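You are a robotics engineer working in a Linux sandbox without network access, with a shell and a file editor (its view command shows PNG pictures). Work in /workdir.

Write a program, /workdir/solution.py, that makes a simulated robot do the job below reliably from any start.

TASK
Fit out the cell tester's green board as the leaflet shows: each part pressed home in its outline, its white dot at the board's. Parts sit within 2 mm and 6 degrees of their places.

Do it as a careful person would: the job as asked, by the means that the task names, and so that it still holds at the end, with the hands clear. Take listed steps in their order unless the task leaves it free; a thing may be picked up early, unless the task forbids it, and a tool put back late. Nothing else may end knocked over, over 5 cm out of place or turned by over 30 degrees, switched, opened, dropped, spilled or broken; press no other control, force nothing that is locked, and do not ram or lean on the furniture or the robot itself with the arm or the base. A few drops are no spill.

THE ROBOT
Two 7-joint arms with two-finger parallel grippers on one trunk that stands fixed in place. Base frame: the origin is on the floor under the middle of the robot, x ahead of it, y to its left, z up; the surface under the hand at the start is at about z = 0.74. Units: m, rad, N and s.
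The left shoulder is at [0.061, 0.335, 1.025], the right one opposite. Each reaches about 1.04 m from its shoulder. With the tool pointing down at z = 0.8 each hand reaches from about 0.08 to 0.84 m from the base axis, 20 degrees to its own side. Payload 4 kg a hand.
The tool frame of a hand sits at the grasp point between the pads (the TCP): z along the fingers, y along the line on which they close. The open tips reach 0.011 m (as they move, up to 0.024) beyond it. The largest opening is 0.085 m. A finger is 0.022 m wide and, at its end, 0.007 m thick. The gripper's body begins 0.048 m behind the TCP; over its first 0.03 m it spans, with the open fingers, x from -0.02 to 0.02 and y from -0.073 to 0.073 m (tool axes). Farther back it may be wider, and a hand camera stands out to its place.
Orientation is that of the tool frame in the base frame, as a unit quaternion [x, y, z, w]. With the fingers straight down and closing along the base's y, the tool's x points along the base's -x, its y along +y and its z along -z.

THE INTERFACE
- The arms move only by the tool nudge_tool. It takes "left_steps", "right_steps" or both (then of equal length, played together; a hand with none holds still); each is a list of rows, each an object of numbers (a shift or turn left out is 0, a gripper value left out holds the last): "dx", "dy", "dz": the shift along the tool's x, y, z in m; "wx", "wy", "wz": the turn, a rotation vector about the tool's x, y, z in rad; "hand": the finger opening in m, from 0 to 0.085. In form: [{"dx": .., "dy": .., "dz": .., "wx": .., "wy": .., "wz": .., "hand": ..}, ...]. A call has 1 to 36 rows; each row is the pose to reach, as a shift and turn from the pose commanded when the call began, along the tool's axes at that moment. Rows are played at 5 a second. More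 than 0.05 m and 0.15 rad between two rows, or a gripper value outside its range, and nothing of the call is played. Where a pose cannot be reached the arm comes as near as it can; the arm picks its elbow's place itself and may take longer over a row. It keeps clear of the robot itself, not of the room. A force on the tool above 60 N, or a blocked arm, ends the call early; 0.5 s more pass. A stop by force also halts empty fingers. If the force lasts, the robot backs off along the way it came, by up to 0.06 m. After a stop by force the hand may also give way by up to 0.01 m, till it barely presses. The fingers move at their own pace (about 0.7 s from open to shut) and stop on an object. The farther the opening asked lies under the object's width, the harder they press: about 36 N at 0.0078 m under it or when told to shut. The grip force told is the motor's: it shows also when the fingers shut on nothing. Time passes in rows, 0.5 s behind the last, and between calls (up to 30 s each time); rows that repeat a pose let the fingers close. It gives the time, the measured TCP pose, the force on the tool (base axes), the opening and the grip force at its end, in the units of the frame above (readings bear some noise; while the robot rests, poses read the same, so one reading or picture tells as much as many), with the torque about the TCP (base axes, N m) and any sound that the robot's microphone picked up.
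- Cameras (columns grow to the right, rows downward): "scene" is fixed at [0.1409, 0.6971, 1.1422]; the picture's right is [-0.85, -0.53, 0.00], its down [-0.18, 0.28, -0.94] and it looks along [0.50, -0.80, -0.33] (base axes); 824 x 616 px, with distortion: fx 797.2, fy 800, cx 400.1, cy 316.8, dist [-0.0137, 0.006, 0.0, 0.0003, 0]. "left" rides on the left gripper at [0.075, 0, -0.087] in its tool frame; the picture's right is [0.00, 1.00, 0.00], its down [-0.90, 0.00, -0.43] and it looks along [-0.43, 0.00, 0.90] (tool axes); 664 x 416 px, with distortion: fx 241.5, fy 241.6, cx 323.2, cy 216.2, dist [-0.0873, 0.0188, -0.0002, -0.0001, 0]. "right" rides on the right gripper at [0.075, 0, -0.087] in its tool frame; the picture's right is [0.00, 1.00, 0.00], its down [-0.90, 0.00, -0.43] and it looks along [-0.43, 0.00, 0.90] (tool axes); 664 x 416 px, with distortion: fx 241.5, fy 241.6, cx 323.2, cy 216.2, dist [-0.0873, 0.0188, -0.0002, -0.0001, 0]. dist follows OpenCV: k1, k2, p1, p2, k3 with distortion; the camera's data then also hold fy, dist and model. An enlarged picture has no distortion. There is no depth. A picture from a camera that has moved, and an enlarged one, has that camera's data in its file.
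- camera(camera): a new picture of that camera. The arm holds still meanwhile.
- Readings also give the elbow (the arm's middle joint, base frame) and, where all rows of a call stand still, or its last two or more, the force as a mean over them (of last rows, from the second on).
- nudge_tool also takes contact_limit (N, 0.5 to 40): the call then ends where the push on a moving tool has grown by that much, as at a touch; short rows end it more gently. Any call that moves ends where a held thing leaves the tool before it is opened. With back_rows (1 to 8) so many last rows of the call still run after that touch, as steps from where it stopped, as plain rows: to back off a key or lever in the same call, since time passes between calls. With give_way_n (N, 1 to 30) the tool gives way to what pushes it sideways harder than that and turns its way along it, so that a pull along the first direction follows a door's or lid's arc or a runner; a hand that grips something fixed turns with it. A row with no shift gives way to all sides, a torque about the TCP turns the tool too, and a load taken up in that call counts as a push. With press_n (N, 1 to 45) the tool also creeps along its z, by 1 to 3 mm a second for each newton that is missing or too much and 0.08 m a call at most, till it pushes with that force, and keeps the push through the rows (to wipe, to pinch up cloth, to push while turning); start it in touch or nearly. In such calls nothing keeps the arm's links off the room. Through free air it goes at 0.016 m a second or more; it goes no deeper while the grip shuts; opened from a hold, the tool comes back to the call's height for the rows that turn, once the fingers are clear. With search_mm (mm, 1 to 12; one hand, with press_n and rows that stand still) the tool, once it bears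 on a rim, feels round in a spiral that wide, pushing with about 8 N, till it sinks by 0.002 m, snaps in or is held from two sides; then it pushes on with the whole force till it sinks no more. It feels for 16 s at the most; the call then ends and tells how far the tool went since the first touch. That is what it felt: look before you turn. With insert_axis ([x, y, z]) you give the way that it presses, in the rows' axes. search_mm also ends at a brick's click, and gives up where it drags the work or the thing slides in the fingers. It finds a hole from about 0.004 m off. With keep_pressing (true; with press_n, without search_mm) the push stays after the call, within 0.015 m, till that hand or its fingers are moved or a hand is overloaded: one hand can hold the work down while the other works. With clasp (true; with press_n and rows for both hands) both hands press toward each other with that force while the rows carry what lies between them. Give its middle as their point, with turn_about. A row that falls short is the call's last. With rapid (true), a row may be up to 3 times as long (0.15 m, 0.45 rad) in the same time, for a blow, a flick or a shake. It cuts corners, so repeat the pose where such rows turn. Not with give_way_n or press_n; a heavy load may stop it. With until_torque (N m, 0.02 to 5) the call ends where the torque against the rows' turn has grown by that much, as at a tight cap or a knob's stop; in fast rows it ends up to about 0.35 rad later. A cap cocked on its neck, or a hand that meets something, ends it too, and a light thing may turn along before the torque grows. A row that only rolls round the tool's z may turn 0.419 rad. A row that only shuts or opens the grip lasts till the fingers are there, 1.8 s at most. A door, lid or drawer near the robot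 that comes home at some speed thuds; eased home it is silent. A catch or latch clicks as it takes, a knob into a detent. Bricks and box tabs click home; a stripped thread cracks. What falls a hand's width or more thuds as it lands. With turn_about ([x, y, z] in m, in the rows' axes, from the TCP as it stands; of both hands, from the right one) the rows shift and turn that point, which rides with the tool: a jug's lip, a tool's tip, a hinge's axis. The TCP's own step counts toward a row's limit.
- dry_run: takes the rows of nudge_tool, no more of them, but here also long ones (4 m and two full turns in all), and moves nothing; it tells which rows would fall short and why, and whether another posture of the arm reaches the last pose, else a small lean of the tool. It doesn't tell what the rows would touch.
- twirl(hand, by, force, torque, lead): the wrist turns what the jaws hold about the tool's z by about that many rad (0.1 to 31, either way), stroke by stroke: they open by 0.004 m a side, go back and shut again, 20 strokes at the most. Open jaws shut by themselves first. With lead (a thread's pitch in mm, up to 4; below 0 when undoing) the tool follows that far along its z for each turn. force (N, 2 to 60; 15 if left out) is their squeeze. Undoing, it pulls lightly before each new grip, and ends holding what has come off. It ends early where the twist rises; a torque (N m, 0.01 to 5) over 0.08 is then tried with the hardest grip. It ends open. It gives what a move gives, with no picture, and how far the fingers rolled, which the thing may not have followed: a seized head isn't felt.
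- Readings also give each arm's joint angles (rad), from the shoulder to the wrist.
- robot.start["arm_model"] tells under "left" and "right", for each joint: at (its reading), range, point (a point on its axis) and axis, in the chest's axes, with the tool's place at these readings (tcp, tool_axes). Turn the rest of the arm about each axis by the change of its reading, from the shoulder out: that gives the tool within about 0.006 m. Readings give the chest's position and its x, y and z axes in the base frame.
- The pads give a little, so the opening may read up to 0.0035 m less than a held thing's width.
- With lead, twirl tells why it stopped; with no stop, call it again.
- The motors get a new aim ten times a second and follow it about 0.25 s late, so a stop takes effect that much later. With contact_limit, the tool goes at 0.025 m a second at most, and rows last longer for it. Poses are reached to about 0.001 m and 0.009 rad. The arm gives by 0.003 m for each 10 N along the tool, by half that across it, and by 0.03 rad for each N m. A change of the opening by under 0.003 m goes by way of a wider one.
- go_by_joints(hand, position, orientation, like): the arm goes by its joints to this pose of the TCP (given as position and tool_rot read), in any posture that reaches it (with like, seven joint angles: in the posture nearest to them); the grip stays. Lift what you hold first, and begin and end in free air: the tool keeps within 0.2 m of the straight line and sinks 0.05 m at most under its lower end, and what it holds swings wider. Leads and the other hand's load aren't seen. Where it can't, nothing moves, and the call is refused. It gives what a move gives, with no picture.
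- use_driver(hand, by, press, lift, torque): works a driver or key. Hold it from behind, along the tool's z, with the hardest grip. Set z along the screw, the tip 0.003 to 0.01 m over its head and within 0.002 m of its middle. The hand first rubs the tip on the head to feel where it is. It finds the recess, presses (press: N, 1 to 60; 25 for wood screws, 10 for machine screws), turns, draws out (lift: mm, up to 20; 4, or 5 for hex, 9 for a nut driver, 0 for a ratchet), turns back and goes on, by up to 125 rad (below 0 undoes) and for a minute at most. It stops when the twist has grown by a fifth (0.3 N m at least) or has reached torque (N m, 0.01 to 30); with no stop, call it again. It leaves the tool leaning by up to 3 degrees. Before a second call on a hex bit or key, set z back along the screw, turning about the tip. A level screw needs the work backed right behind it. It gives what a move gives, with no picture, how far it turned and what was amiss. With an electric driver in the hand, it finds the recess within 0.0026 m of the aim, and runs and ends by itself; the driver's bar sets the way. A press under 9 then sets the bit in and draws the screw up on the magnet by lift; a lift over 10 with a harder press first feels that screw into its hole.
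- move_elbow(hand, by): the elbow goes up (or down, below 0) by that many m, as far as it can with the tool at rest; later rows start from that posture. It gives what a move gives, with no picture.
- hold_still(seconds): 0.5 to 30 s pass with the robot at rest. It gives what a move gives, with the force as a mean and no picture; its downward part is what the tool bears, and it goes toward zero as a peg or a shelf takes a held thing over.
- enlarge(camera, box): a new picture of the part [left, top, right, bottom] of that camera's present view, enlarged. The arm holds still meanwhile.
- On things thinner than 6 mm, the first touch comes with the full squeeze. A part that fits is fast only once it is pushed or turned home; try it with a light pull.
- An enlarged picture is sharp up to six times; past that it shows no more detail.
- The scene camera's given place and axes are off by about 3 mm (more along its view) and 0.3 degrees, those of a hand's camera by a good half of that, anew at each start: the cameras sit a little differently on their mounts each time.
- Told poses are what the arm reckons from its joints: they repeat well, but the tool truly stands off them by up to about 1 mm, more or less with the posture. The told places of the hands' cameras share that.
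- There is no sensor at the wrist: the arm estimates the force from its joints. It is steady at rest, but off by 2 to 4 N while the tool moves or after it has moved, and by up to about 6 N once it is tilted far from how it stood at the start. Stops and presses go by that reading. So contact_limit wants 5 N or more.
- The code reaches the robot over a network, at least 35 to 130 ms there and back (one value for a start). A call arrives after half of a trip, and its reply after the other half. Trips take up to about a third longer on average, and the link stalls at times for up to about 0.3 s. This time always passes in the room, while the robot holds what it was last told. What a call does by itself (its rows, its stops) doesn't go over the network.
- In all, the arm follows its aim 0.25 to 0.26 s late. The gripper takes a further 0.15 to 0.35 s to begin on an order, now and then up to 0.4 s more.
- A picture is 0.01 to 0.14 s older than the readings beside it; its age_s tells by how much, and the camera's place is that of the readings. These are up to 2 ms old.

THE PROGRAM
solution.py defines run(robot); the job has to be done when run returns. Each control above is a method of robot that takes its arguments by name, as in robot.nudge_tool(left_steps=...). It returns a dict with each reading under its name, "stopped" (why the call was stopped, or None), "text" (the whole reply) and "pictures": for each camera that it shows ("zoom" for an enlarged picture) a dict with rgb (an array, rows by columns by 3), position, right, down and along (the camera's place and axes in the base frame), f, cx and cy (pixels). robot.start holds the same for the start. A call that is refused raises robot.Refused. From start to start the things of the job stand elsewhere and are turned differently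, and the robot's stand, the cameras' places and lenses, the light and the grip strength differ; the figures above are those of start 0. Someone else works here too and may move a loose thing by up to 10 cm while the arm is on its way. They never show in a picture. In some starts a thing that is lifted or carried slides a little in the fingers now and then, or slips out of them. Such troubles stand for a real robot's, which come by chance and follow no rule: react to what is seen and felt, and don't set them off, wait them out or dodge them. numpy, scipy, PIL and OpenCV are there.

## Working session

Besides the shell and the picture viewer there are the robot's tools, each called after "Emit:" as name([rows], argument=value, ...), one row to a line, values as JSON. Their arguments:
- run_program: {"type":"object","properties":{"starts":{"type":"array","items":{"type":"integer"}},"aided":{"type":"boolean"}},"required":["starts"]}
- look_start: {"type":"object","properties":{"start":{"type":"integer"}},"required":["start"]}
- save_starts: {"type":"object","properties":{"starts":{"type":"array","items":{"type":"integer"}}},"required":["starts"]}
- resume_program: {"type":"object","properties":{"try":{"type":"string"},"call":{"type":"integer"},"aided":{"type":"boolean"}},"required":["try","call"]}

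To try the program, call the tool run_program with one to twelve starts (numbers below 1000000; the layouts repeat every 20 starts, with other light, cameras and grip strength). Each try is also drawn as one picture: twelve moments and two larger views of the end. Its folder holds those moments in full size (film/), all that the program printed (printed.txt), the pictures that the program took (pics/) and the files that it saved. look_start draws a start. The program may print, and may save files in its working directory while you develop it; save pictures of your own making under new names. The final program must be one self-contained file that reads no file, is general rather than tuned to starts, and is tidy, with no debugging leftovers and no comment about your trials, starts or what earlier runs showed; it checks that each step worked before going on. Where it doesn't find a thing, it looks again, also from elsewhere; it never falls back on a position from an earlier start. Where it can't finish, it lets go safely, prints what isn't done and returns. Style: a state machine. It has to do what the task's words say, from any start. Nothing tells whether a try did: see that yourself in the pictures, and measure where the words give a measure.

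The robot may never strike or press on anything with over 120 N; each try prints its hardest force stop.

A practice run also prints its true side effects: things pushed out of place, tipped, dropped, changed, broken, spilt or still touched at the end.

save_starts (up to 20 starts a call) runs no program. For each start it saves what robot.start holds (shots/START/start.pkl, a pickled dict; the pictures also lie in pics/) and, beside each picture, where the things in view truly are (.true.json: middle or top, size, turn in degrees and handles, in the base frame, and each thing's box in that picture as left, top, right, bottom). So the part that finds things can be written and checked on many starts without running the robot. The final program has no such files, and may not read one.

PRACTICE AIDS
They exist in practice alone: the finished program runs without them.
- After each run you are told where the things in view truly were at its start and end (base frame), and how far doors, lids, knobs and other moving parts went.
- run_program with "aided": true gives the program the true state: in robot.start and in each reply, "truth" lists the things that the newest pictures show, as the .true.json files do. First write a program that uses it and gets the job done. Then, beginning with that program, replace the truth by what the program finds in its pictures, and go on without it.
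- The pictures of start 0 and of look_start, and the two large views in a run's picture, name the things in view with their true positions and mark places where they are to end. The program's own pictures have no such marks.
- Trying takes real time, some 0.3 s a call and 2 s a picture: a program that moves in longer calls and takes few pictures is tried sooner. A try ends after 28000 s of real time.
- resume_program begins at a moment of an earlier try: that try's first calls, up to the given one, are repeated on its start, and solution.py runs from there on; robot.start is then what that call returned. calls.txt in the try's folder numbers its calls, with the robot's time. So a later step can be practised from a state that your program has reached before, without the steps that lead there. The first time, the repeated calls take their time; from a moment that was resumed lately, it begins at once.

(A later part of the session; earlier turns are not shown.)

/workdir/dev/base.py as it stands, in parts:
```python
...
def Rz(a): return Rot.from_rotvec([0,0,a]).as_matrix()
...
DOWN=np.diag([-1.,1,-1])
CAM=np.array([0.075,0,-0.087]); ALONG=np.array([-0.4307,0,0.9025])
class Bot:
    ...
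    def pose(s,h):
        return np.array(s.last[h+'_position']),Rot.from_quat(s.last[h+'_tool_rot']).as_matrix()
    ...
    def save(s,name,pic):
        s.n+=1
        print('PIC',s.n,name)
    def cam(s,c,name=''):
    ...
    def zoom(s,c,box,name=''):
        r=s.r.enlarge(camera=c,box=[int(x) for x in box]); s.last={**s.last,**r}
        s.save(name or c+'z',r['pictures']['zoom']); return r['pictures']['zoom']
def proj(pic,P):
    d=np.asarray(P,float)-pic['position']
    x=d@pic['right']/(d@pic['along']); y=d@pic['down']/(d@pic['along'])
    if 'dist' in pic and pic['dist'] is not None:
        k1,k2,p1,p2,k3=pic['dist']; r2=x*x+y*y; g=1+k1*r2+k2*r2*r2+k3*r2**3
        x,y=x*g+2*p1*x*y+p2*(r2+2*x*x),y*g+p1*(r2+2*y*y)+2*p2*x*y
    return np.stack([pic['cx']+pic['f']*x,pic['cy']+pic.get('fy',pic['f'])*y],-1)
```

```bash
cd /workdir; cat runs/004*/printed.txt | cut -c1-250; ls runs/004*/pics/*.png
```

```text
[0.71645035 0.03       1.00901431] [0.7162, 0.03, 1.0086] None
PIC 1 left
PIC 2 leftz
PIC 3 leftz
PIC 4 leftz
PIC 5 leftz
PIC 6 leftz
PIC 7 leftz
PIC 8 leftz
PIC 9 leftz
PIC 10 leftz
PIC 11 leftz
[0.651781 0.03     0.826425] [0.6531, 0.0301, 0.8257] None
PIC 12 left
PIC 13 leftz
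PIC 14 leftz
PIC 15 leftz
PIC 16 leftz
PIC 17 leftz
PIC 18 leftz
PIC 19 leftz
PIC 20 leftz
PIC 21 leftz
18.56374192237854 6.0
PIC 22 left
{'name': 'processor module', 'centre': [0.496, 0.248, 0.749], 'size': [0.052, 0.027, 0.013], 'yaw': -161.0, 'tilt': 15, 'foot_top_z': [0.74, 0.759]}
PIC 23 leftz
  NOTE ['left hand out of reach, approached as far as the arm can: row 8 (row 8: joint 7 at its end (1 is at the shoulder); short by 0.009 m and 0.0 rad)']
PIC 24 left
{'name': 'relay', 'centre': [0.791, 0.368, 0.751], 'size': [0.019, 0.016, 0.022], 'yaw': -31.0, 'tilt': 0, 'foot_top_z': [0.74, 0.761]}
PIC 25 leftz
PIC 26 left
{'name': 'charger card', 'centre': [0.668, 0.228, 0.763], 'size': [0.026, 0.004, 0.028], 'yaw': -90.0, 'tilt': 0, 'foot_top_z': [0.749, 0.777]}
PIC 27 leftz
PIC 28 left
{'name': 'charger card', 'centre': [0.61, 0.366, 0.763], 'size': [0.026, 0.004, 0.028], 'yaw': -90.0, 'tilt': 0, 'foot_top_z': [0.749, 0.777]}
PIC 29 leftz
PIC 30 left
{'name': 'terminal plug', 'centre': [0.477, 0.363, 0.746], 'size': [0.02, 0.013, 0.02], 'yaw': -34.0, 'tilt': 90, 'foot_top_z': [0.74, 0.753]}
PIC 31 leftz
PIC 32 left
{'name': 'fuse', 'centre': [0.493, 0.117, 0.743], 'size': [0.019, 0.006, 0.019], 'yaw': 20.0, 'tilt': 86, 'foot_top_z': [0.739, 0.746]}
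PIC 33 leftz
PIC 34 left
{'name': 'buzzer', 'centre': [0.538, 0.171, 0.747], 'size': [0.014, 0.014, 0.016], 'yaw': 175.0, 'tilt': 90, 'foot_top_z': [0.74, 0.754]}
PIC 35 leftz
PIC 36 right
{'name': 'display module', 'centre': [0.523, -0.201, 0.752], 'size': [0.042, 0.03, 0.012], 'yaw': 123.0, 'tilt': 0, 'foot_top_z': [0.746, 0.758]}
PIC 37 rightz
PIC 38 right
{'name': 'radio module', 'centre': [0.711, -0.249, 0.75], 'size': [0.03, 0.02, 0.012], 'yaw': 168.0, 'tilt': 26, 'foot_top_z': [0.737, 0.763]}
PIC 39 rightz
PIC 40 right
{'name': 'relay', 'centre': [0.588, -0.113, 0.751], 'size': [0.019, 0.016, 0.022], 'yaw': -2.0, 'tilt': 0, 'foot_top_z': [0.74, 0.761]}
PIC 41 rightz
PIC 42 right
{'name': 'charger card', 'centre': [0.61, -0.174, 0.763], 'size': [0.026, 0.004, 0.028], 'yaw': -90.0, 'tilt': 0, 'foot_top_z': [0.749, 0.777]}
PIC 43 rightz
PIC 44 right
{'name': 'charger card', 'centre': [0.61, -0.248, 0.763], 'size': [0.026, 0.004, 0.028], 'yaw': -90.0, 'tilt': 0, 'foot_top_z': [0.749, 0.777]}
PIC 45 rightz
PIC 46 right
{'name': 'terminal plug', 'centre': [0.617, -0.385, 0.746], 'size': [0.02, 0.013, 0.02], 'yaw': 114.0, 'tilt': 90, 'foot_top_z': [0.74, 0.753]}
PIC 47 rightz
PIC 48 right
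{'name': 'knurled knob', 'centre': [0.572, -0.349, 0.754], 'size': [0.02, 0.02, 0.016], 'yaw': 33.0, 'tilt': 0, 'foot_top_z': [0.746, 0.762]}
PIC 49 rightz
61.61143755912781 34.3
runs/004_start1/pics/000_left.png
runs/004_start1/pics/000_right.png
runs/004_start1/pics/000_scene.png
runs/004_start1/pics/003_left.png
runs/004_start1/pics/004_zoom.png
runs/004_start1/pics/005_zoom.png
runs/004_start1/pics/006_zoom.png
runs/004_start1/pics/007_zoom.png
runs/004_start1/pics/008_zoom.png
runs/004_start1/pics/009_zoom.png
runs/004_start1/pics/010_zoom.png
runs/004_start1/pics/011_zoom.png
runs/004_start1/pics/012_zoom.png
runs/004_start1/pics/013_zoom.png
runs/004_start1/pics/016_left.png
runs/004_start1/pics/017_zoom.png
runs/004_start1/pics/018_zoom.png
runs/004_start1/pics/019_zoom.png
runs/004_start1/pics/020_zoom.png
runs/004_start1/pics/021_zoom.png
runs/004_start1/pics/022_zoom.png
runs/004_start1/pics/023_zoom.png
runs/004_start1/pics/024_zoom.png
runs/004_start1/pics/025_zoom.png
runs/004_start1/pics/028_left.png
runs/004_start1/pics/029_zoom.png
runs/004_start1/pics/032_left.png
runs/004_start1/pics/033_zoom.png
runs/004_start1/pics/035_left.png
runs/004_start1/pics/036_zoom.png
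runs/004_start1/pics/038_left.png
runs/004_start1/pics/039_zoom.png
runs/004_start1/pics/042_left.png
runs/004_start1/pics/043_zoom.png
runs/004_start1/pics/045_left.png
runs/004_start1/pics/046_zoom.png
runs/004_start1/pics/048_left.png
runs/004_start1/pics/049_zoom.png
runs/004_start1/pics/052_right.png
runs/004_start1/pics/053_zoom.png
runs/004_start1/pics/055_right.png
runs/004_start1/pics/056_zoom.png
runs/004_start1/pics/058_right.png
runs/004_start1/pics/059_zoom.png
runs/004_start1/pics/061_right.png
runs/004_start1/pics/062_zoom.png
runs/004_start1/pics/065_right.png
runs/004_start1/pics/066_zoom.png
runs/004_start1/pics/068_right.png
runs/004_start1/pics/069_zoom.png
runs/004_start1/pics/071_right.png
runs/004_start1/pics/072_zoom.png
```

```bash
cd /workdir; cat > dev/mont.py <<'E'
import sys,glob
from PIL import Image, ImageDraw
# usage: mont.py out cols scale files...
out,cols,sc=sys.argv[1],int(sys.argv[2]),float(sys.argv[3]); fs=sys.argv[4:]
ims=[Image.open(f).convert('RGB') for f in fs]
w=int(max(i.width for i in ims)*sc); h=int(max(i.height for i in ims)*sc)
W=Image.new('RGB',(w*cols,h*((len(ims)+cols-1)//cols)))
for k,(i,f) in enumerate(zip(ims,fs)):
    i=i.resize((int(i.width*sc),int(i.height*sc)),Image.LANCZOS)
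    ImageDraw.Draw(i).text((3,3),f.split('/')[-1],fill=(255,255,0))
    W.paste(i,((k%cols)*w,(k//cols)*h))
W.save(out)
E
cd runs/004_start1/pics; python3 - <<'E'
from PIL import Image
W=Image.new('RGB',(664*3,415*3))
k=5
for i in range(3):
    for j in range(3):
        W.paste(Image.open(f'{k:03d}_zoom.png'),(i*664,j*415)); k+=1
W.rotate(180).save('/workdir/v/leaf.png')
W=Image.new('RGB',(664*3,415*3))
k=17
for i in range(3):
    for j in range(3):
        W.paste(Image.open(f'{k:03d}_zoom.png'),(i*664,j*415)); k+=1
W.rotate(180).save('/workdir/v/board.png')
E
python3 /workdir/dev/mont.py /workdir/v/parts.png 3 1 029_zoom.png 033_zoom.png 036_zoom.png 043_zoom.png 046_zoom.png 049_zoom.png 053_zoom.png 056_zoom.png 059_zoom.png 062_zoom.png 069_zoom.png 072_zoom.png
```

```text
(no output)
```

View /workdir/v/leaf.png

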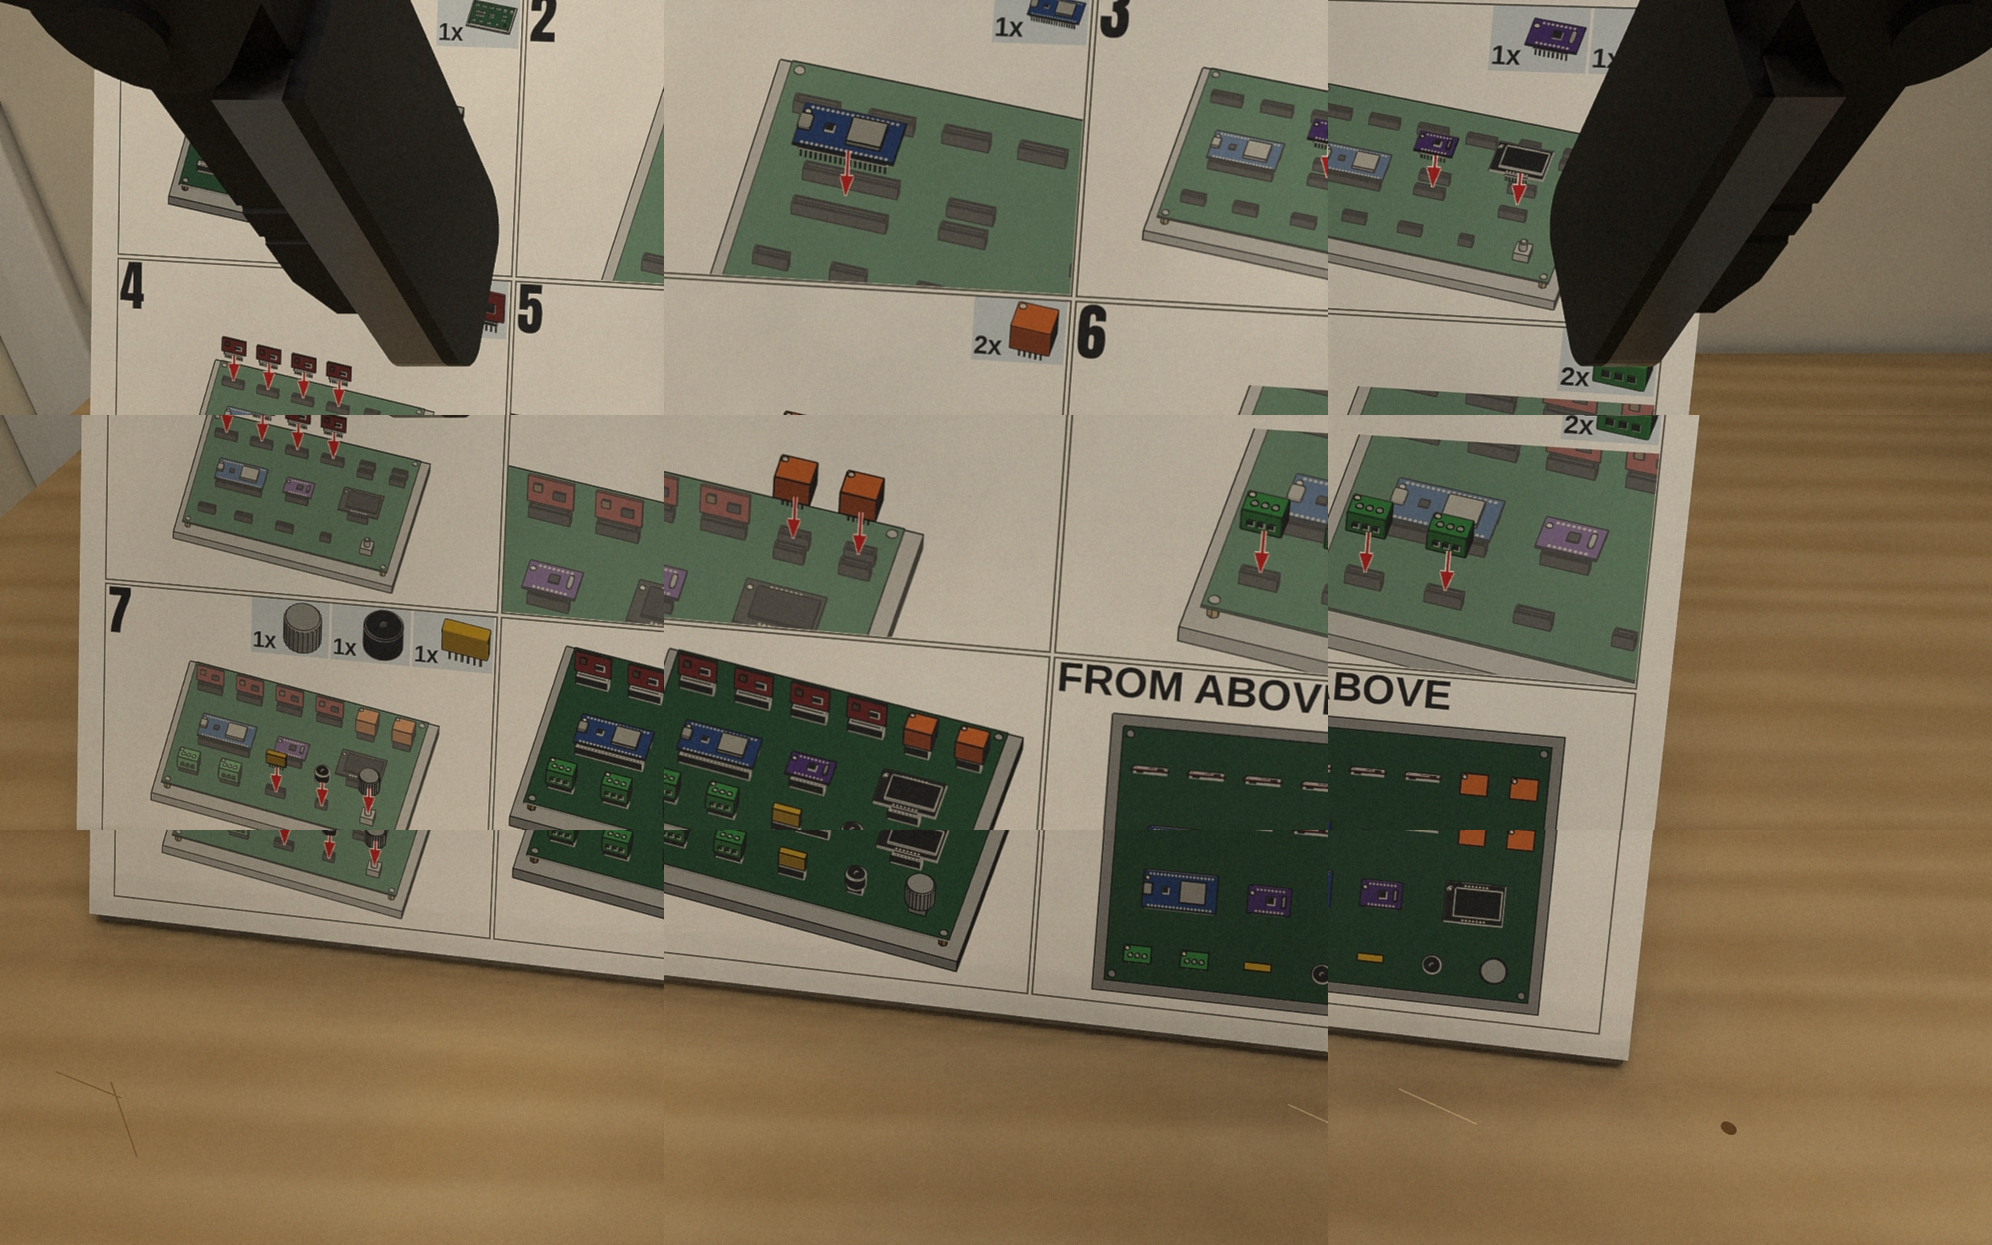

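View /workdir/v/board.png

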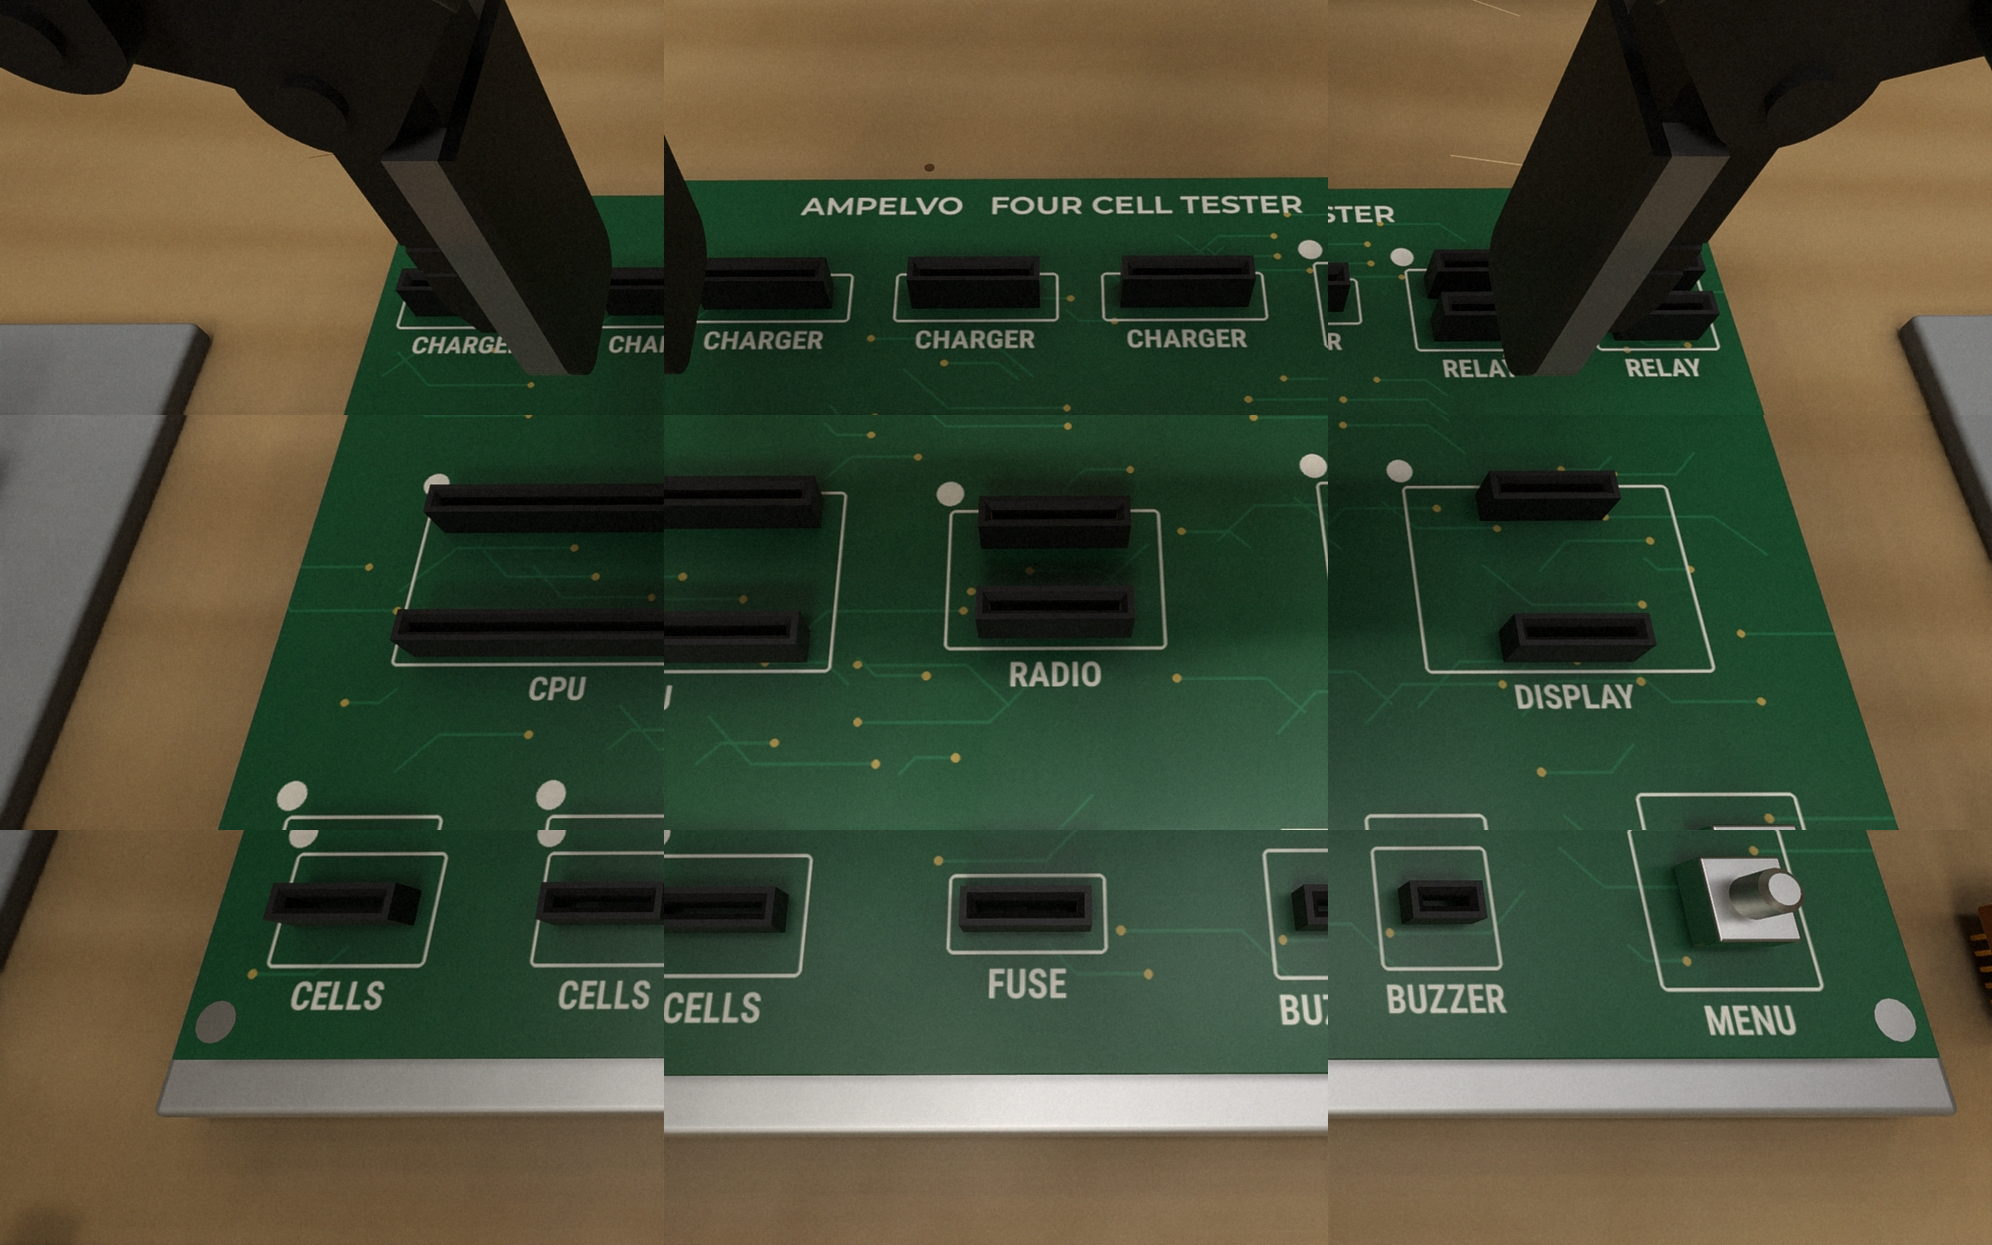

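View /workdir/v/parts.png

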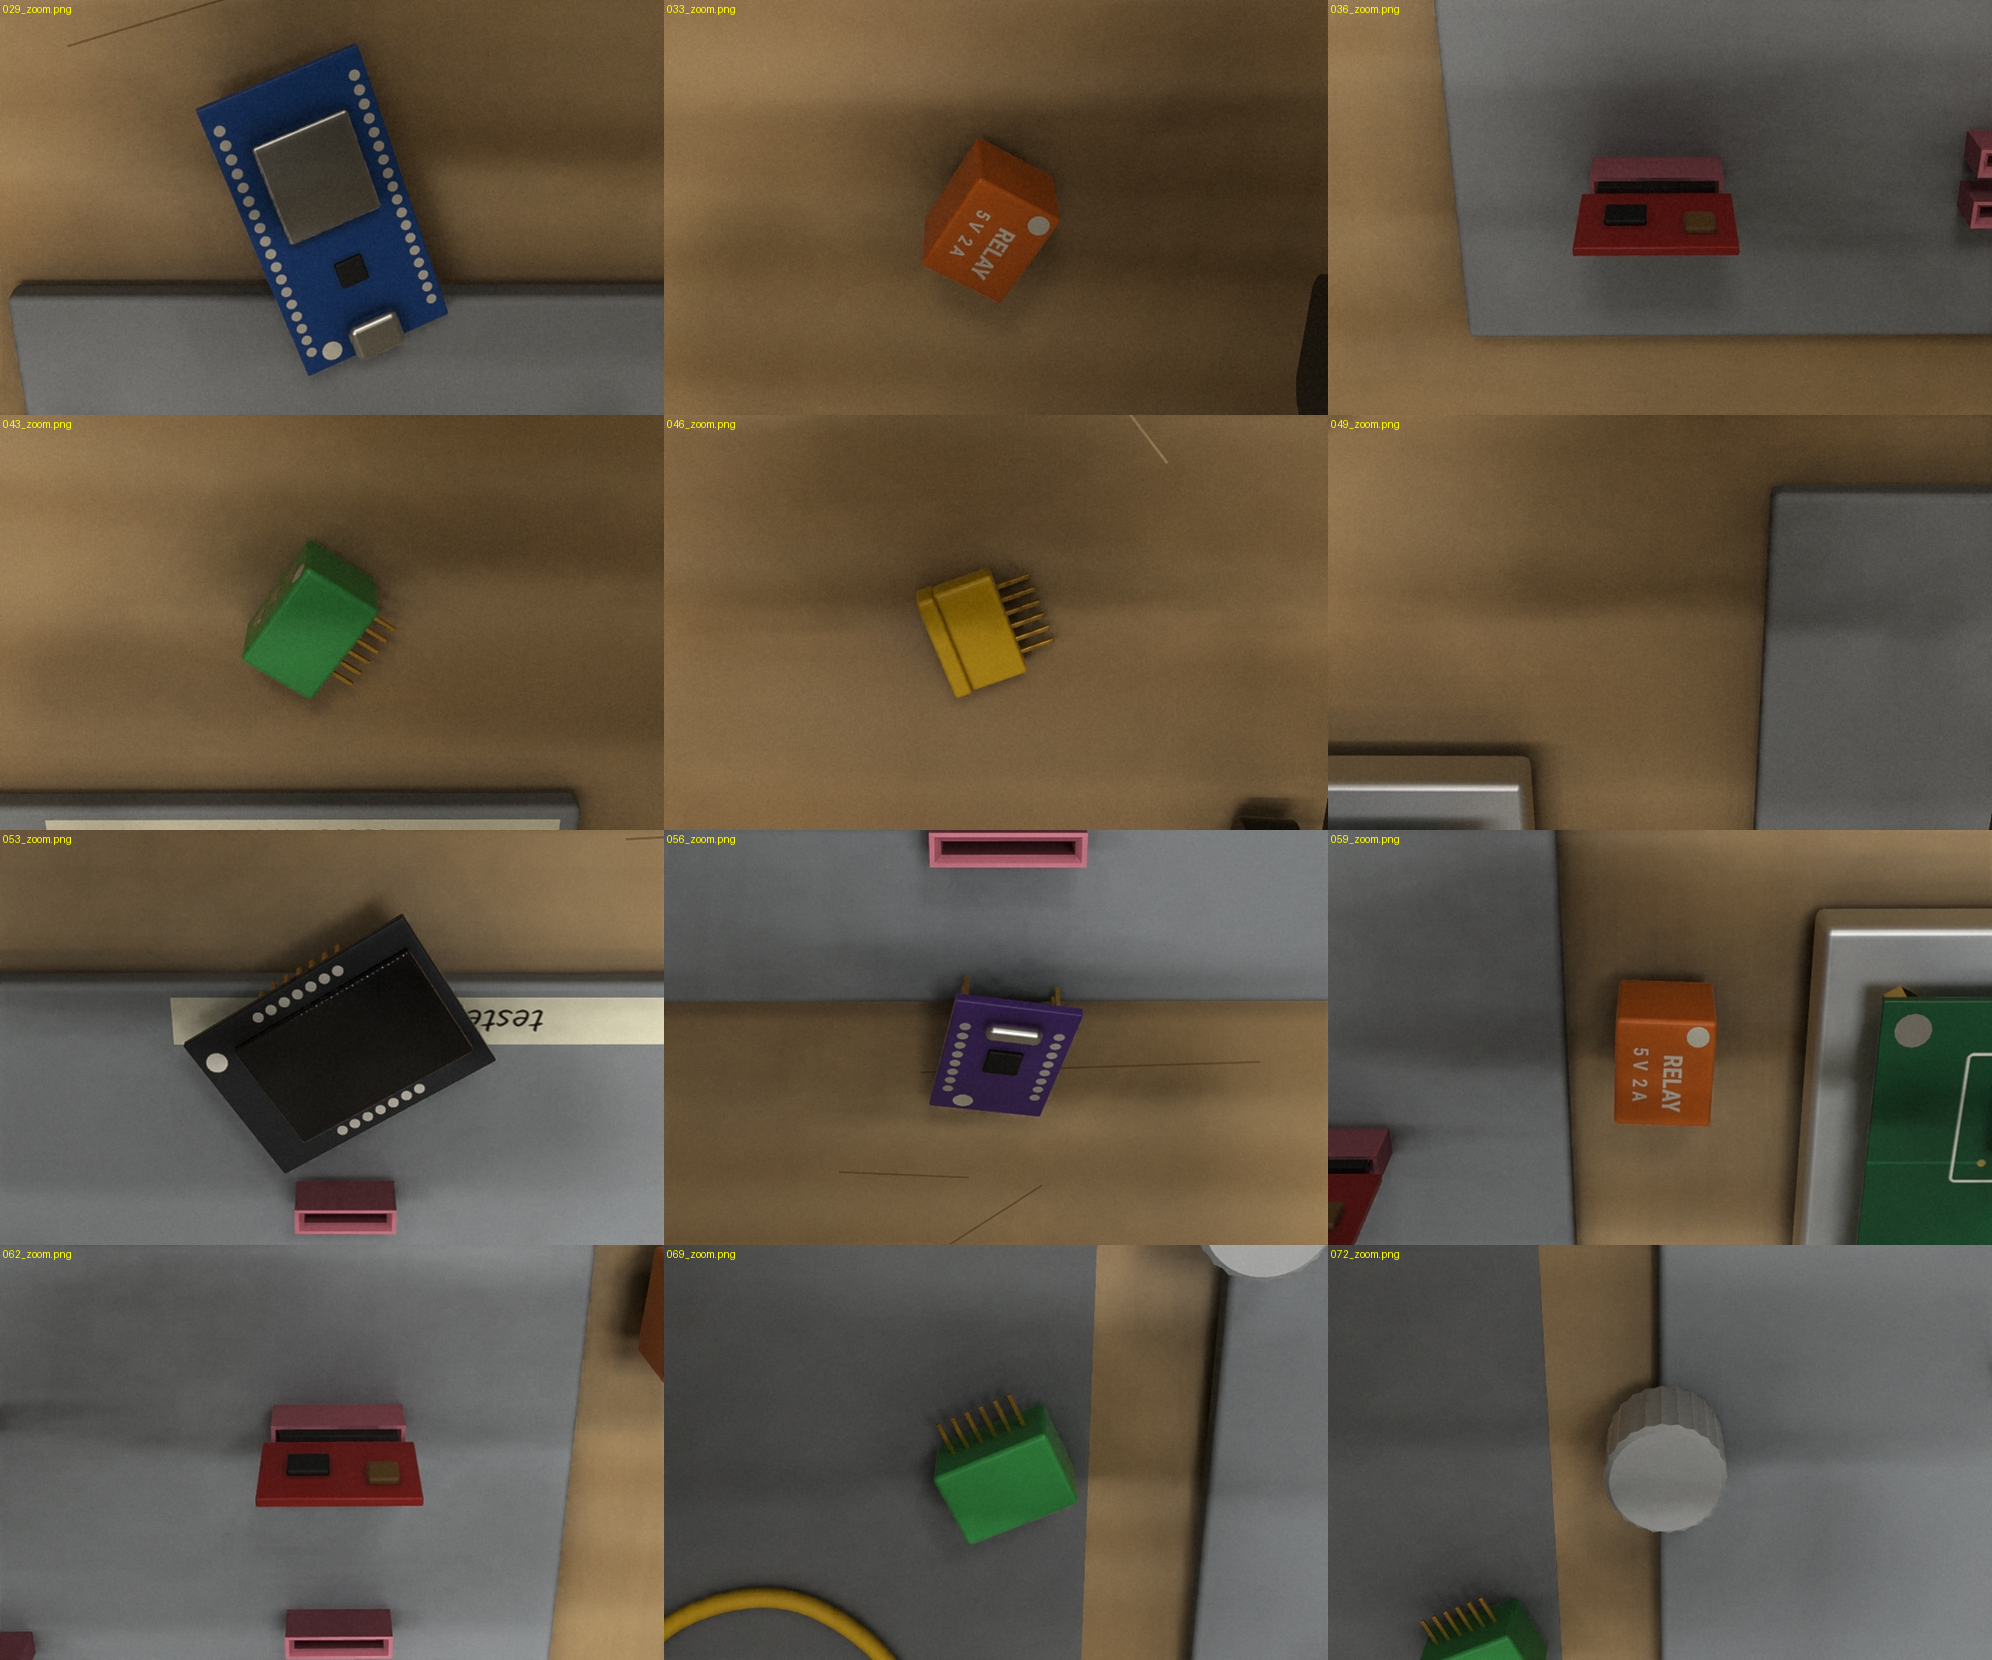

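```bash
cd /workdir; cat >> dev/base.py <<'E'

def orient(yaw,lean=(0,0)):
    return Rot.from_rotvec([lean[0],lean[1],0]).as_matrix()@Rz(yaw)@DOWN
class Bot2(Bot):
    def __init__(s,robot):
        super().__init__(robot); s.yaw={'left':0.,'right':0.}; s.lean={'left':np.zeros(2),'right':np.zeros(2)}
    def to(s,h,p,yaw,lean=(0,0),hand=None):
        p=np.array(p,float); lean=np.array(lean,float)
        for k in range(3):
            p0,R0=s.pose(h); y0=s.yaw[h]; l0=s.lean[h]
            n=max(1,math.ceil(max(np.linalg.norm(p-p0)/0.04,(abs(yaw-y0)+np.linalg.norm(lean-l0))/0.13)))
            m=min(n,34)
            pts=[(p0+(p-p0)*i/n,orient(y0+(yaw-y0)*i/n,l0+(lean-l0)*i/n)) for i in range(1,m+1)]
            rows=s.rows(h,pts,hand,0.05,0.15); rows+=rows[-1:]
            s.last={**s.last,**s.r.nudge_tool(**{h+'_steps':rows[:36]})}
            ex=[l for l in s.last['text'].split('\n') if not l.startswith(('left_','right_','chest','t:','left joints','right joints'))]
            if ex: print('  NOTE',ex)
            s.yaw[h]=y0+(yaw-y0)*m/n; s.lean[h]=l0+(lean-l0)*m/n
            if m==n: break
    def view(s,h):
        p,R=s.pose(h); pic=dict(s.r.start['pictures'][h])
        pic.update(position=p+R@CAM,right=R[:,1],along=R@ALONG,down=R@np.array([-0.9025,0,-0.4307]))
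        return pic
    def shot(s,h,P,half,name=''):
        u,v=proj(s.view(h),P)
        u=np.clip(u,half,664-half); v=np.clip(v,half*.625,416-half*.625)
        z=s.zoom(h,[u-half,v-half*.625,u+half,v+half*.625],name)
        s.log.append(dict(name=name,hand=h,pic=z,pose=s.pose(h),width=s.last[h+'_gripper_width'],joints=s.last[h+'_joint angles']))
        return z
    log=[]
E
cat > dev/e2.py <<'E'
def run(robot):
    b=Bot2(robot)
    truth=robot.start['truth']
    B=np.array([0.6,0.03,0.76])
    for h,sg in (('left',1),('right',-1)):
        o='right' if h=='left' else 'left'
        b.to(o,[0.40,-0.35*sg,1.0],0)
        for yaw in (0,90,180,270):
            y=math.radians(yaw)*sg; R=orient(y)
            b.to(h,B+[0,0,0.10]+R[:,0]*-0.01,y)
            b.shot(h,B,170,'board')
            if h=='left':
                for dx in (-0.04,0.04):
                    for dy in (-0.07,0,0.07):
                        b.shot(h,B+[dx,dy,0],70,'board')
        b.to(h,[0.45,0.1*sg,0.90],0)
        for w in (0.085,0.05,0.03,0.015,0.0):
            b.last={**b.last,**robot.nudge_tool(**{h+'_steps':[dict(hand=w)]*5})}
            p,R=b.pose(h)
            print(w,b.last[h+'_gripper_width'],b.last[h+'_gripper_force'])
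            b.shot(h,p,160,'finger')
            if w<0.04: b.shot(h,p+R[:,2]*0.008,56,'finger')
        b.last={**b.last,**robot.nudge_tool(**{h+'_steps':[dict(hand=0.085)]*5})}
    for t in truth:
        if 'board' in t['name']: continue
        if t['name']=='charger card' and t['centre'][1]<0.3: continue
        h='left' if t['centre'][1]>0 else 'right'; sg=1 if h=='left' else -1
        o='right' if h=='left' else 'left'
        if abs(b.pose(o)[0][1])<0.3: b.to(o,[0.40,-0.35*sg,1.0],0)
        P=np.array(t['centre'])
        ys=(40,130,220,310) if abs(b.yaw[h])<3 else (310,220,130,40)
        for yaw in ys:
            if P[0]>0.68 and 100<yaw<260: continue
            y=math.radians(yaw)*sg; R=orient(y)
            b.to(h,P+[0,0,0.06]+R[:,0]*0.02,y)
            b.shot(h,P,56 if max(t['size'])<0.035 else 85,t['name'])
            b.log[-1]['truth']=t
    pickle.dump(b.log,open('log.pkl','wb'))
E
cat dev/base.py dev/e2.py > solution.py; sed -i "s/        print('PIC',s.n,name)/        pass/" dev/base.py solution.py
```

```text
(no output)
```

Emit:
run_program(starts=[9], aided=true)

```text
start 9: the program ran to its end; ended at 212 s after 157 calls; force stops 0; side effects: none; picture: runs/005_start9/film.png
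truly, at the start (base frame, m): processor module middle [0.703, 0.259, 0.747], turned -120.0 degrees; relay middle [0.468, 0.25, 0.757], turned 179.0 degrees; charger card middle [0.614, 0.224, 0.763], turned -92.0 degrees; charger card middle [0.561, 0.364, 0.763], turned -92.0 degrees; terminal plug middle [0.44, 0.307, 0.746], turned 115.0 degrees; fuse middle [0.465, 0.198, 0.748], turned -123.0 degrees; buzzer middle [0.641, 0.455, 0.748], turned 53.0 degrees; display module middle [0.424, -0.133, 0.746], turned -9.0 degrees; radio module middle [0.599, -0.368, 0.746], turned 85.0 degrees; relay middle [0.536, -0.339, 0.757], turned 91.0 degrees; charger card middle [0.56, -0.174, 0.763], turned -90.0 degrees; charger card middle [0.56, -0.248, 0.763], turned -90.0 degrees; terminal plug middle [0.694, -0.229, 0.746], turned 129.0 degrees; knurled knob middle [0.453, -0.007, 0.748], turned 39.0 degrees; second module board middle [0.56, -0.24, 0.747], turned -90.0 degrees; green main board middle [0.6, 0.03, 0.759], turned -90.0 degrees
truly, at the end (base frame, m): processor module middle [0.703, 0.259, 0.747], turned -120.0 degrees; relay middle [0.468, 0.25, 0.757], turned 179.0 degrees; charger card middle [0.614, 0.224, 0.763], turned -92.0 degrees; charger card middle [0.561, 0.364, 0.763], turned -92.0 degrees; terminal plug middle [0.44, 0.307, 0.746], turned 115.0 degrees; fuse middle [0.465, 0.198, 0.748], turned -123.0 degrees; buzzer middle [0.641, 0.455, 0.748], turned 53.0 degrees; display module middle [0.424, -0.133, 0.746], turned -9.0 degrees; radio module middle [0.599, -0.368, 0.746], turned 85.0 degrees; relay middle [0.536, -0.339, 0.757], turned 91.0 degrees; charger card middle [0.56, -0.174, 0.763], turned -90.0 degrees; charger card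 middle [0.56, -0.248, 0.763], turned -90.0 degrees; terminal plug middle [0.694, -0.229, 0.746], turned 129.0 degrees; knurled knob middle [0.453, -0.007, 0.748], turned 39.0 degrees; first module board middle [0.558, 0.298, 0.747], turned -92.0 degrees; green main board middle [0.6, 0.03, 0.759], turned -90.0 degrees
0.085 0.0852 0.0
0.05 0.0503 0.1
0.03 0.0304 0.1
0.015 0.0151 0.0
0.0 0.0 30.8
0.085 0.0852 0.1
0.05 0.05 0.0
0.03 0.0299 0.0
0.015 0.0151 0.1
0.0 0.0 31.3
```

```bash
cd /workdir; ls runs; python3 - <<'E'
import pickle,glob
L=pickle.load(open(sorted(glob.glob('runs/*start9/log.pkl'))[-1],'rb'))
import itertools
i=0
for k,g in itertools.groupby(L,key=lambda e:(e['name'],e['hand'])):
    n=len(list(g)); print(i,n,k); i+=n
E
```

```text
002_start1
003_start1
004_start1
005_start9
0 28 ('board', 'left')
28 8 ('finger', 'left')
36 4 ('board', 'right')
40 8 ('finger', 'right')
48 2 ('processor module', 'left')
50 4 ('relay', 'left')
54 4 ('charger card', 'left')
58 4 ('terminal plug', 'left')
62 4 ('fuse', 'left')
66 4 ('buzzer', 'left')
70 4 ('display module', 'right')
74 4 ('radio module', 'right')
78 4 ('relay', 'right')
82 2 ('terminal plug', 'right')
84 4 ('knurled knob', 'right')
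```

```bash
cd /workdir; cat > dev/u.py <<'E'
import pickle,glob,numpy as np,cv2
from PIL import Image, ImageDraw
def mont(ims,out,cols,sc=1.0,labels=None):
    ims=[Image.fromarray(i) if isinstance(i,np.ndarray) else i for i in ims]
    w=int(max(i.width for i in ims)*sc); h=int(max(i.height for i in ims)*sc)
    W=Image.new('RGB',(w*cols,h*((len(ims)+cols-1)//cols)))
    for k,i in enumerate(ims):
        i=i.resize((int(i.width*sc),int(i.height*sc)),Image.LANCZOS)
        ImageDraw.Draw(i).text((3,3),str(labels[k] if labels else k),fill=(255,255,0))
        W.paste(i,((k%cols)*w,(k//cols)*h))
    W.save(out)
def gam(a,g=0.6): return (255*(a/255.)**g).astype(np.uint8)
E
python3 - <<'E'
import sys; sys.path.insert(0,'dev')
from u import *
L=pickle.load(open('runs/005_start9/log.pkl','rb'))
ix=[7,14,28,32,34,35]
mont([gam(L[i]['pic']['rgb']) for i in ix],'v/a.png',3,0.8,ix)
ix=[55,56,58,59,60,61,62,63,66,67,82,83]
mont([gam(L[i]['pic']['rgb'])[20:400,140:520] for i in ix],'v/b.png',4,1,ix)
E
```

```text
(no output)
```

View /workdir/v/a.png

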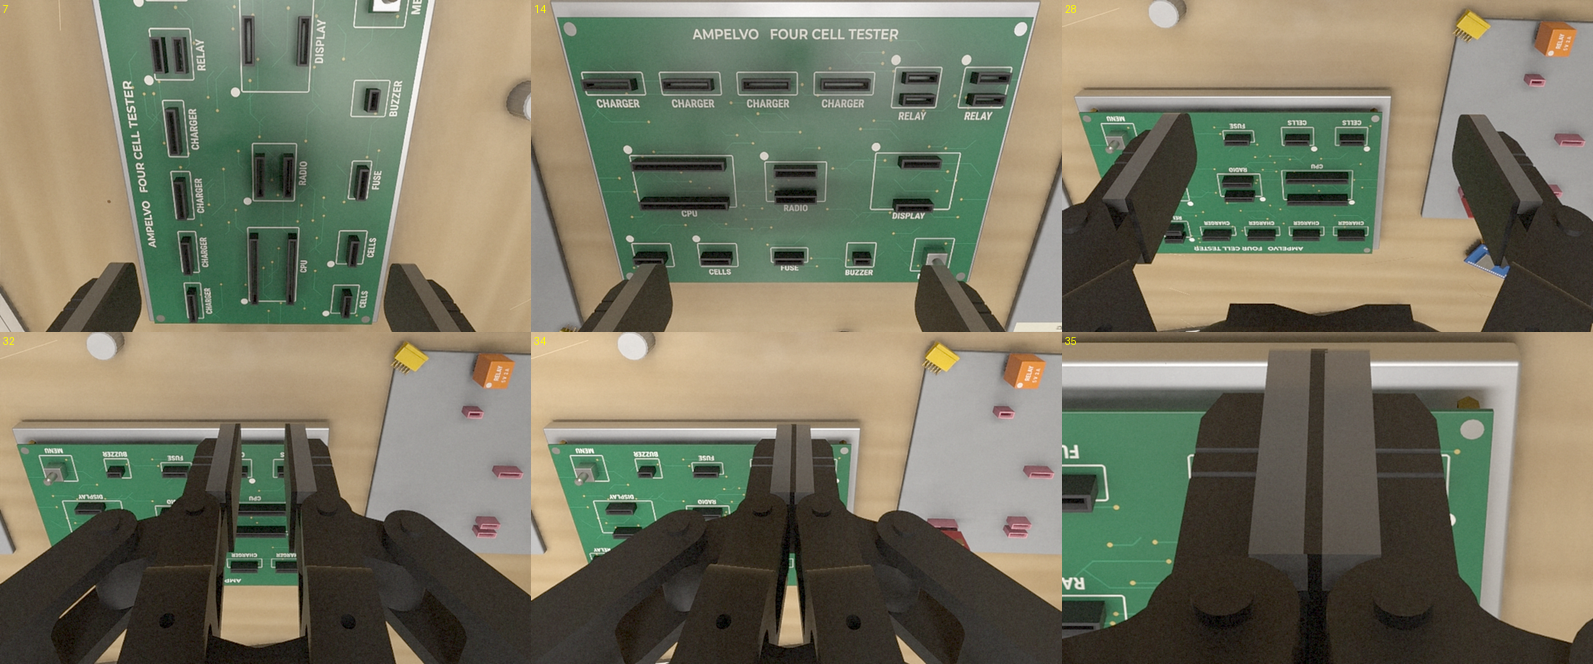

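View /workdir/v/b.png

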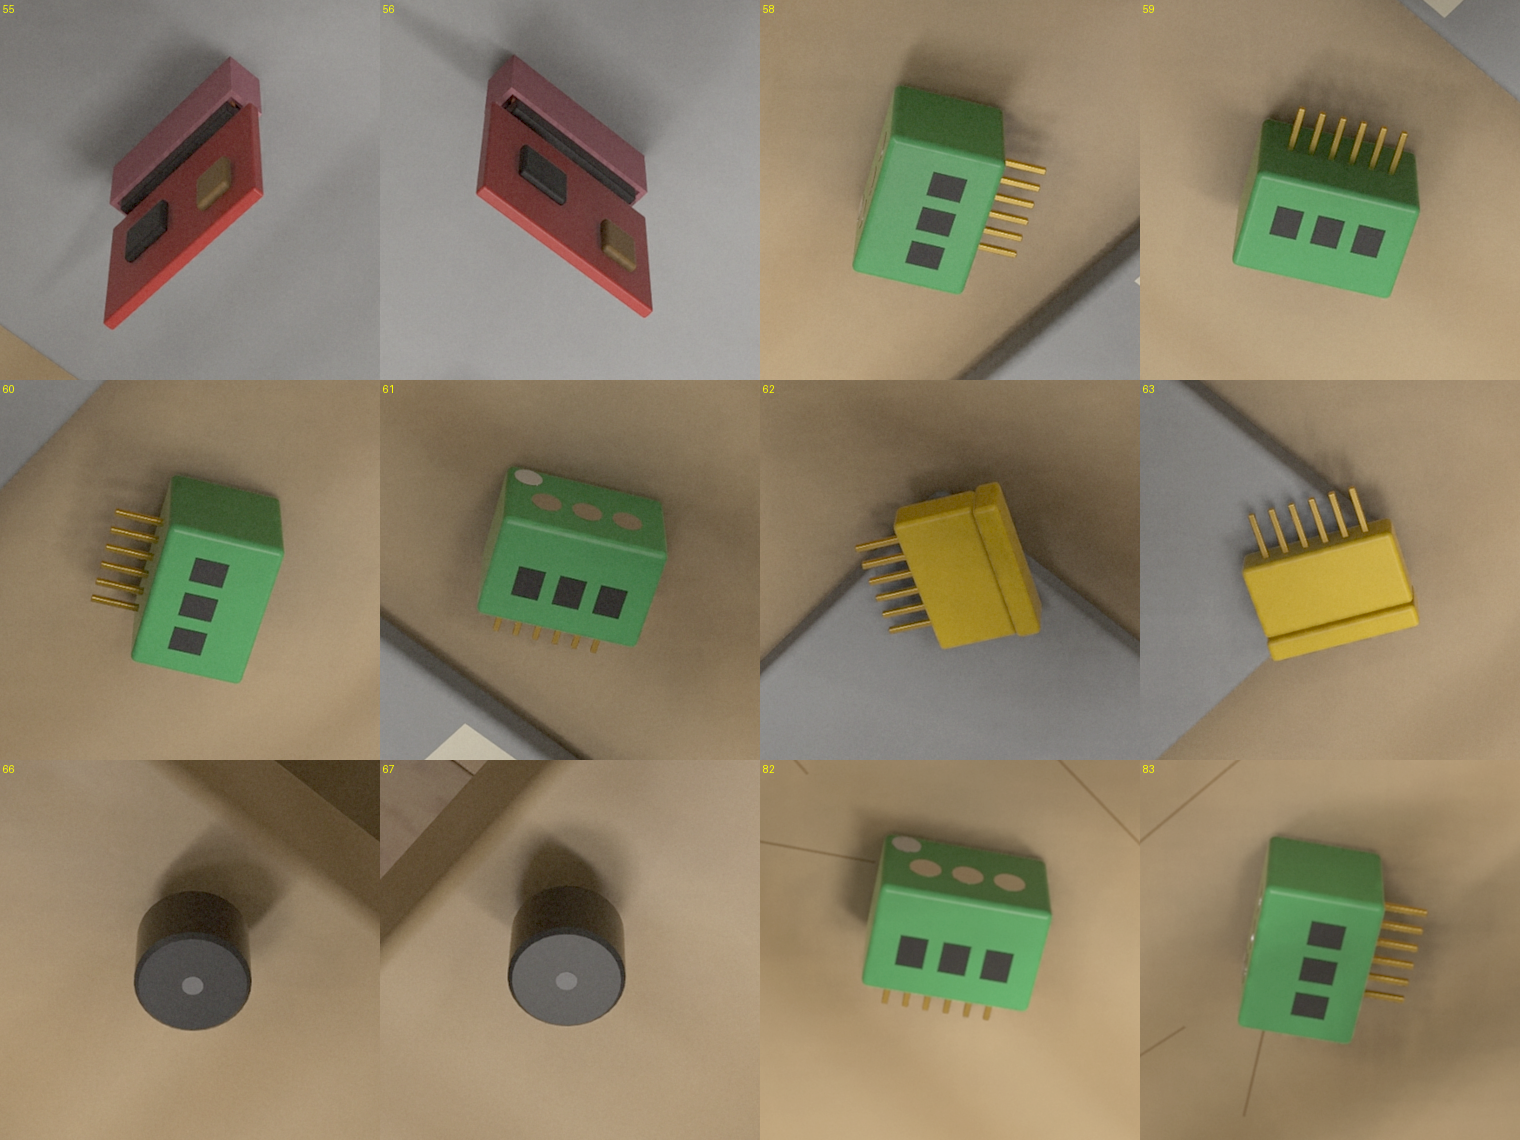

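```bash
cd /workdir; cat > dev/m1.py <<'E'
import sys; sys.path.insert(0,'dev')
from u import *
from base import *
from scipy.optimize import least_squares
L=pickle.load(open('runs/005_start9/log.pkl','rb'))
# board frame: X = -base y, Y = base x
def rect(pic,z,res=0.0002):
    X,Y=np.meshgrid(np.arange(-0.125,0.125,res),np.arange(0.09,-0.09,-res))
    P=np.stack([0.6+Y,0.03-X,np.full_like(X,z)],-1)
    uv=proj(pic,P).astype(np.float32)
    return cv2.remap(pic['rgb'],uv[...,0],uv[...,1],cv2.INTER_CUBIC)
def hp(a):
    g=a.min(2).astype(np.float32); return np.clip(g-cv2.GaussianBlur(g,(0,0),6),0,60)*(cv2.erode((a.max(2)>0).astype(np.uint8),np.ones((25,25))))
for z in (0.754,0.756,0.758,0.76,0.762):
    r=[hp(rect(L[i]['pic'],z)) for i in (0,7,14,21,36,37,38,39)]
    out=[]
    for k in range(1,8):
        m=cv2.matchTemplate(r[k],r[0][150:-150,200:-200],cv2.TM_CCORR); y,x=np.unravel_index(m.argmax(),m.shape)
        out.append((round((x-200)*.2,1),round((y-150)*.2,1)))
    print(z,[(float(a),float(b)) for a,b in out])
im=Image.fromarray(gam(rect(L[14]['pic'],0.758),0.8)); d=ImageDraw.Draw(im)
for x in range(-120,121,10):
    d.line([(x+125)*5,0,(x+125)*5,12],fill='red'); d.text(((x+125)*5,12),str(x),fill='red')
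for y in range(-80,81,10):
    d.line([0,(90-y)*5,12,(90-y)*5],fill='red'); d.text((12,(90-y)*5),str(y),fill='red')
im.save('v/a.png')
E
python3 dev/m1.py
```

```text
0.754 [(-4.4, 2.0), (-1.8, 6.4), (2.4, 4.0), (-1.4, 2.8), (-0.8, 3.8), (-1.6, 4.6), (-2.4, 3.4)]
0.756 [(-3.6, 1.2), (-1.8, 5.0), (1.6, 3.2), (-1.4, 2.8), (-1.4, 3.2), (-1.6, 3.4), (-1.8, 2.8)]
0.758 [(-3.0, 0.6), (-1.8, 3.6), (1.0, 2.6), (-1.4, 2.8), (-2.2, 2.4), (-1.6, 2.0), (-1.0, 2.0)]
0.76 [(-2.2, -0.2), (-1.8, 2.2), (0.2, 1.8), (-1.4, 2.8), (-2.8, 1.6), (-1.6, 0.6), (-0.4, 1.4)]
0.762 [(-1.6, -0.8), (-1.8, 0.8), (-0.4, 1.2), (-1.4, 2.8), (-3.4, 1.0), (-1.6, -0.8), (0.4, 0.6)]
```

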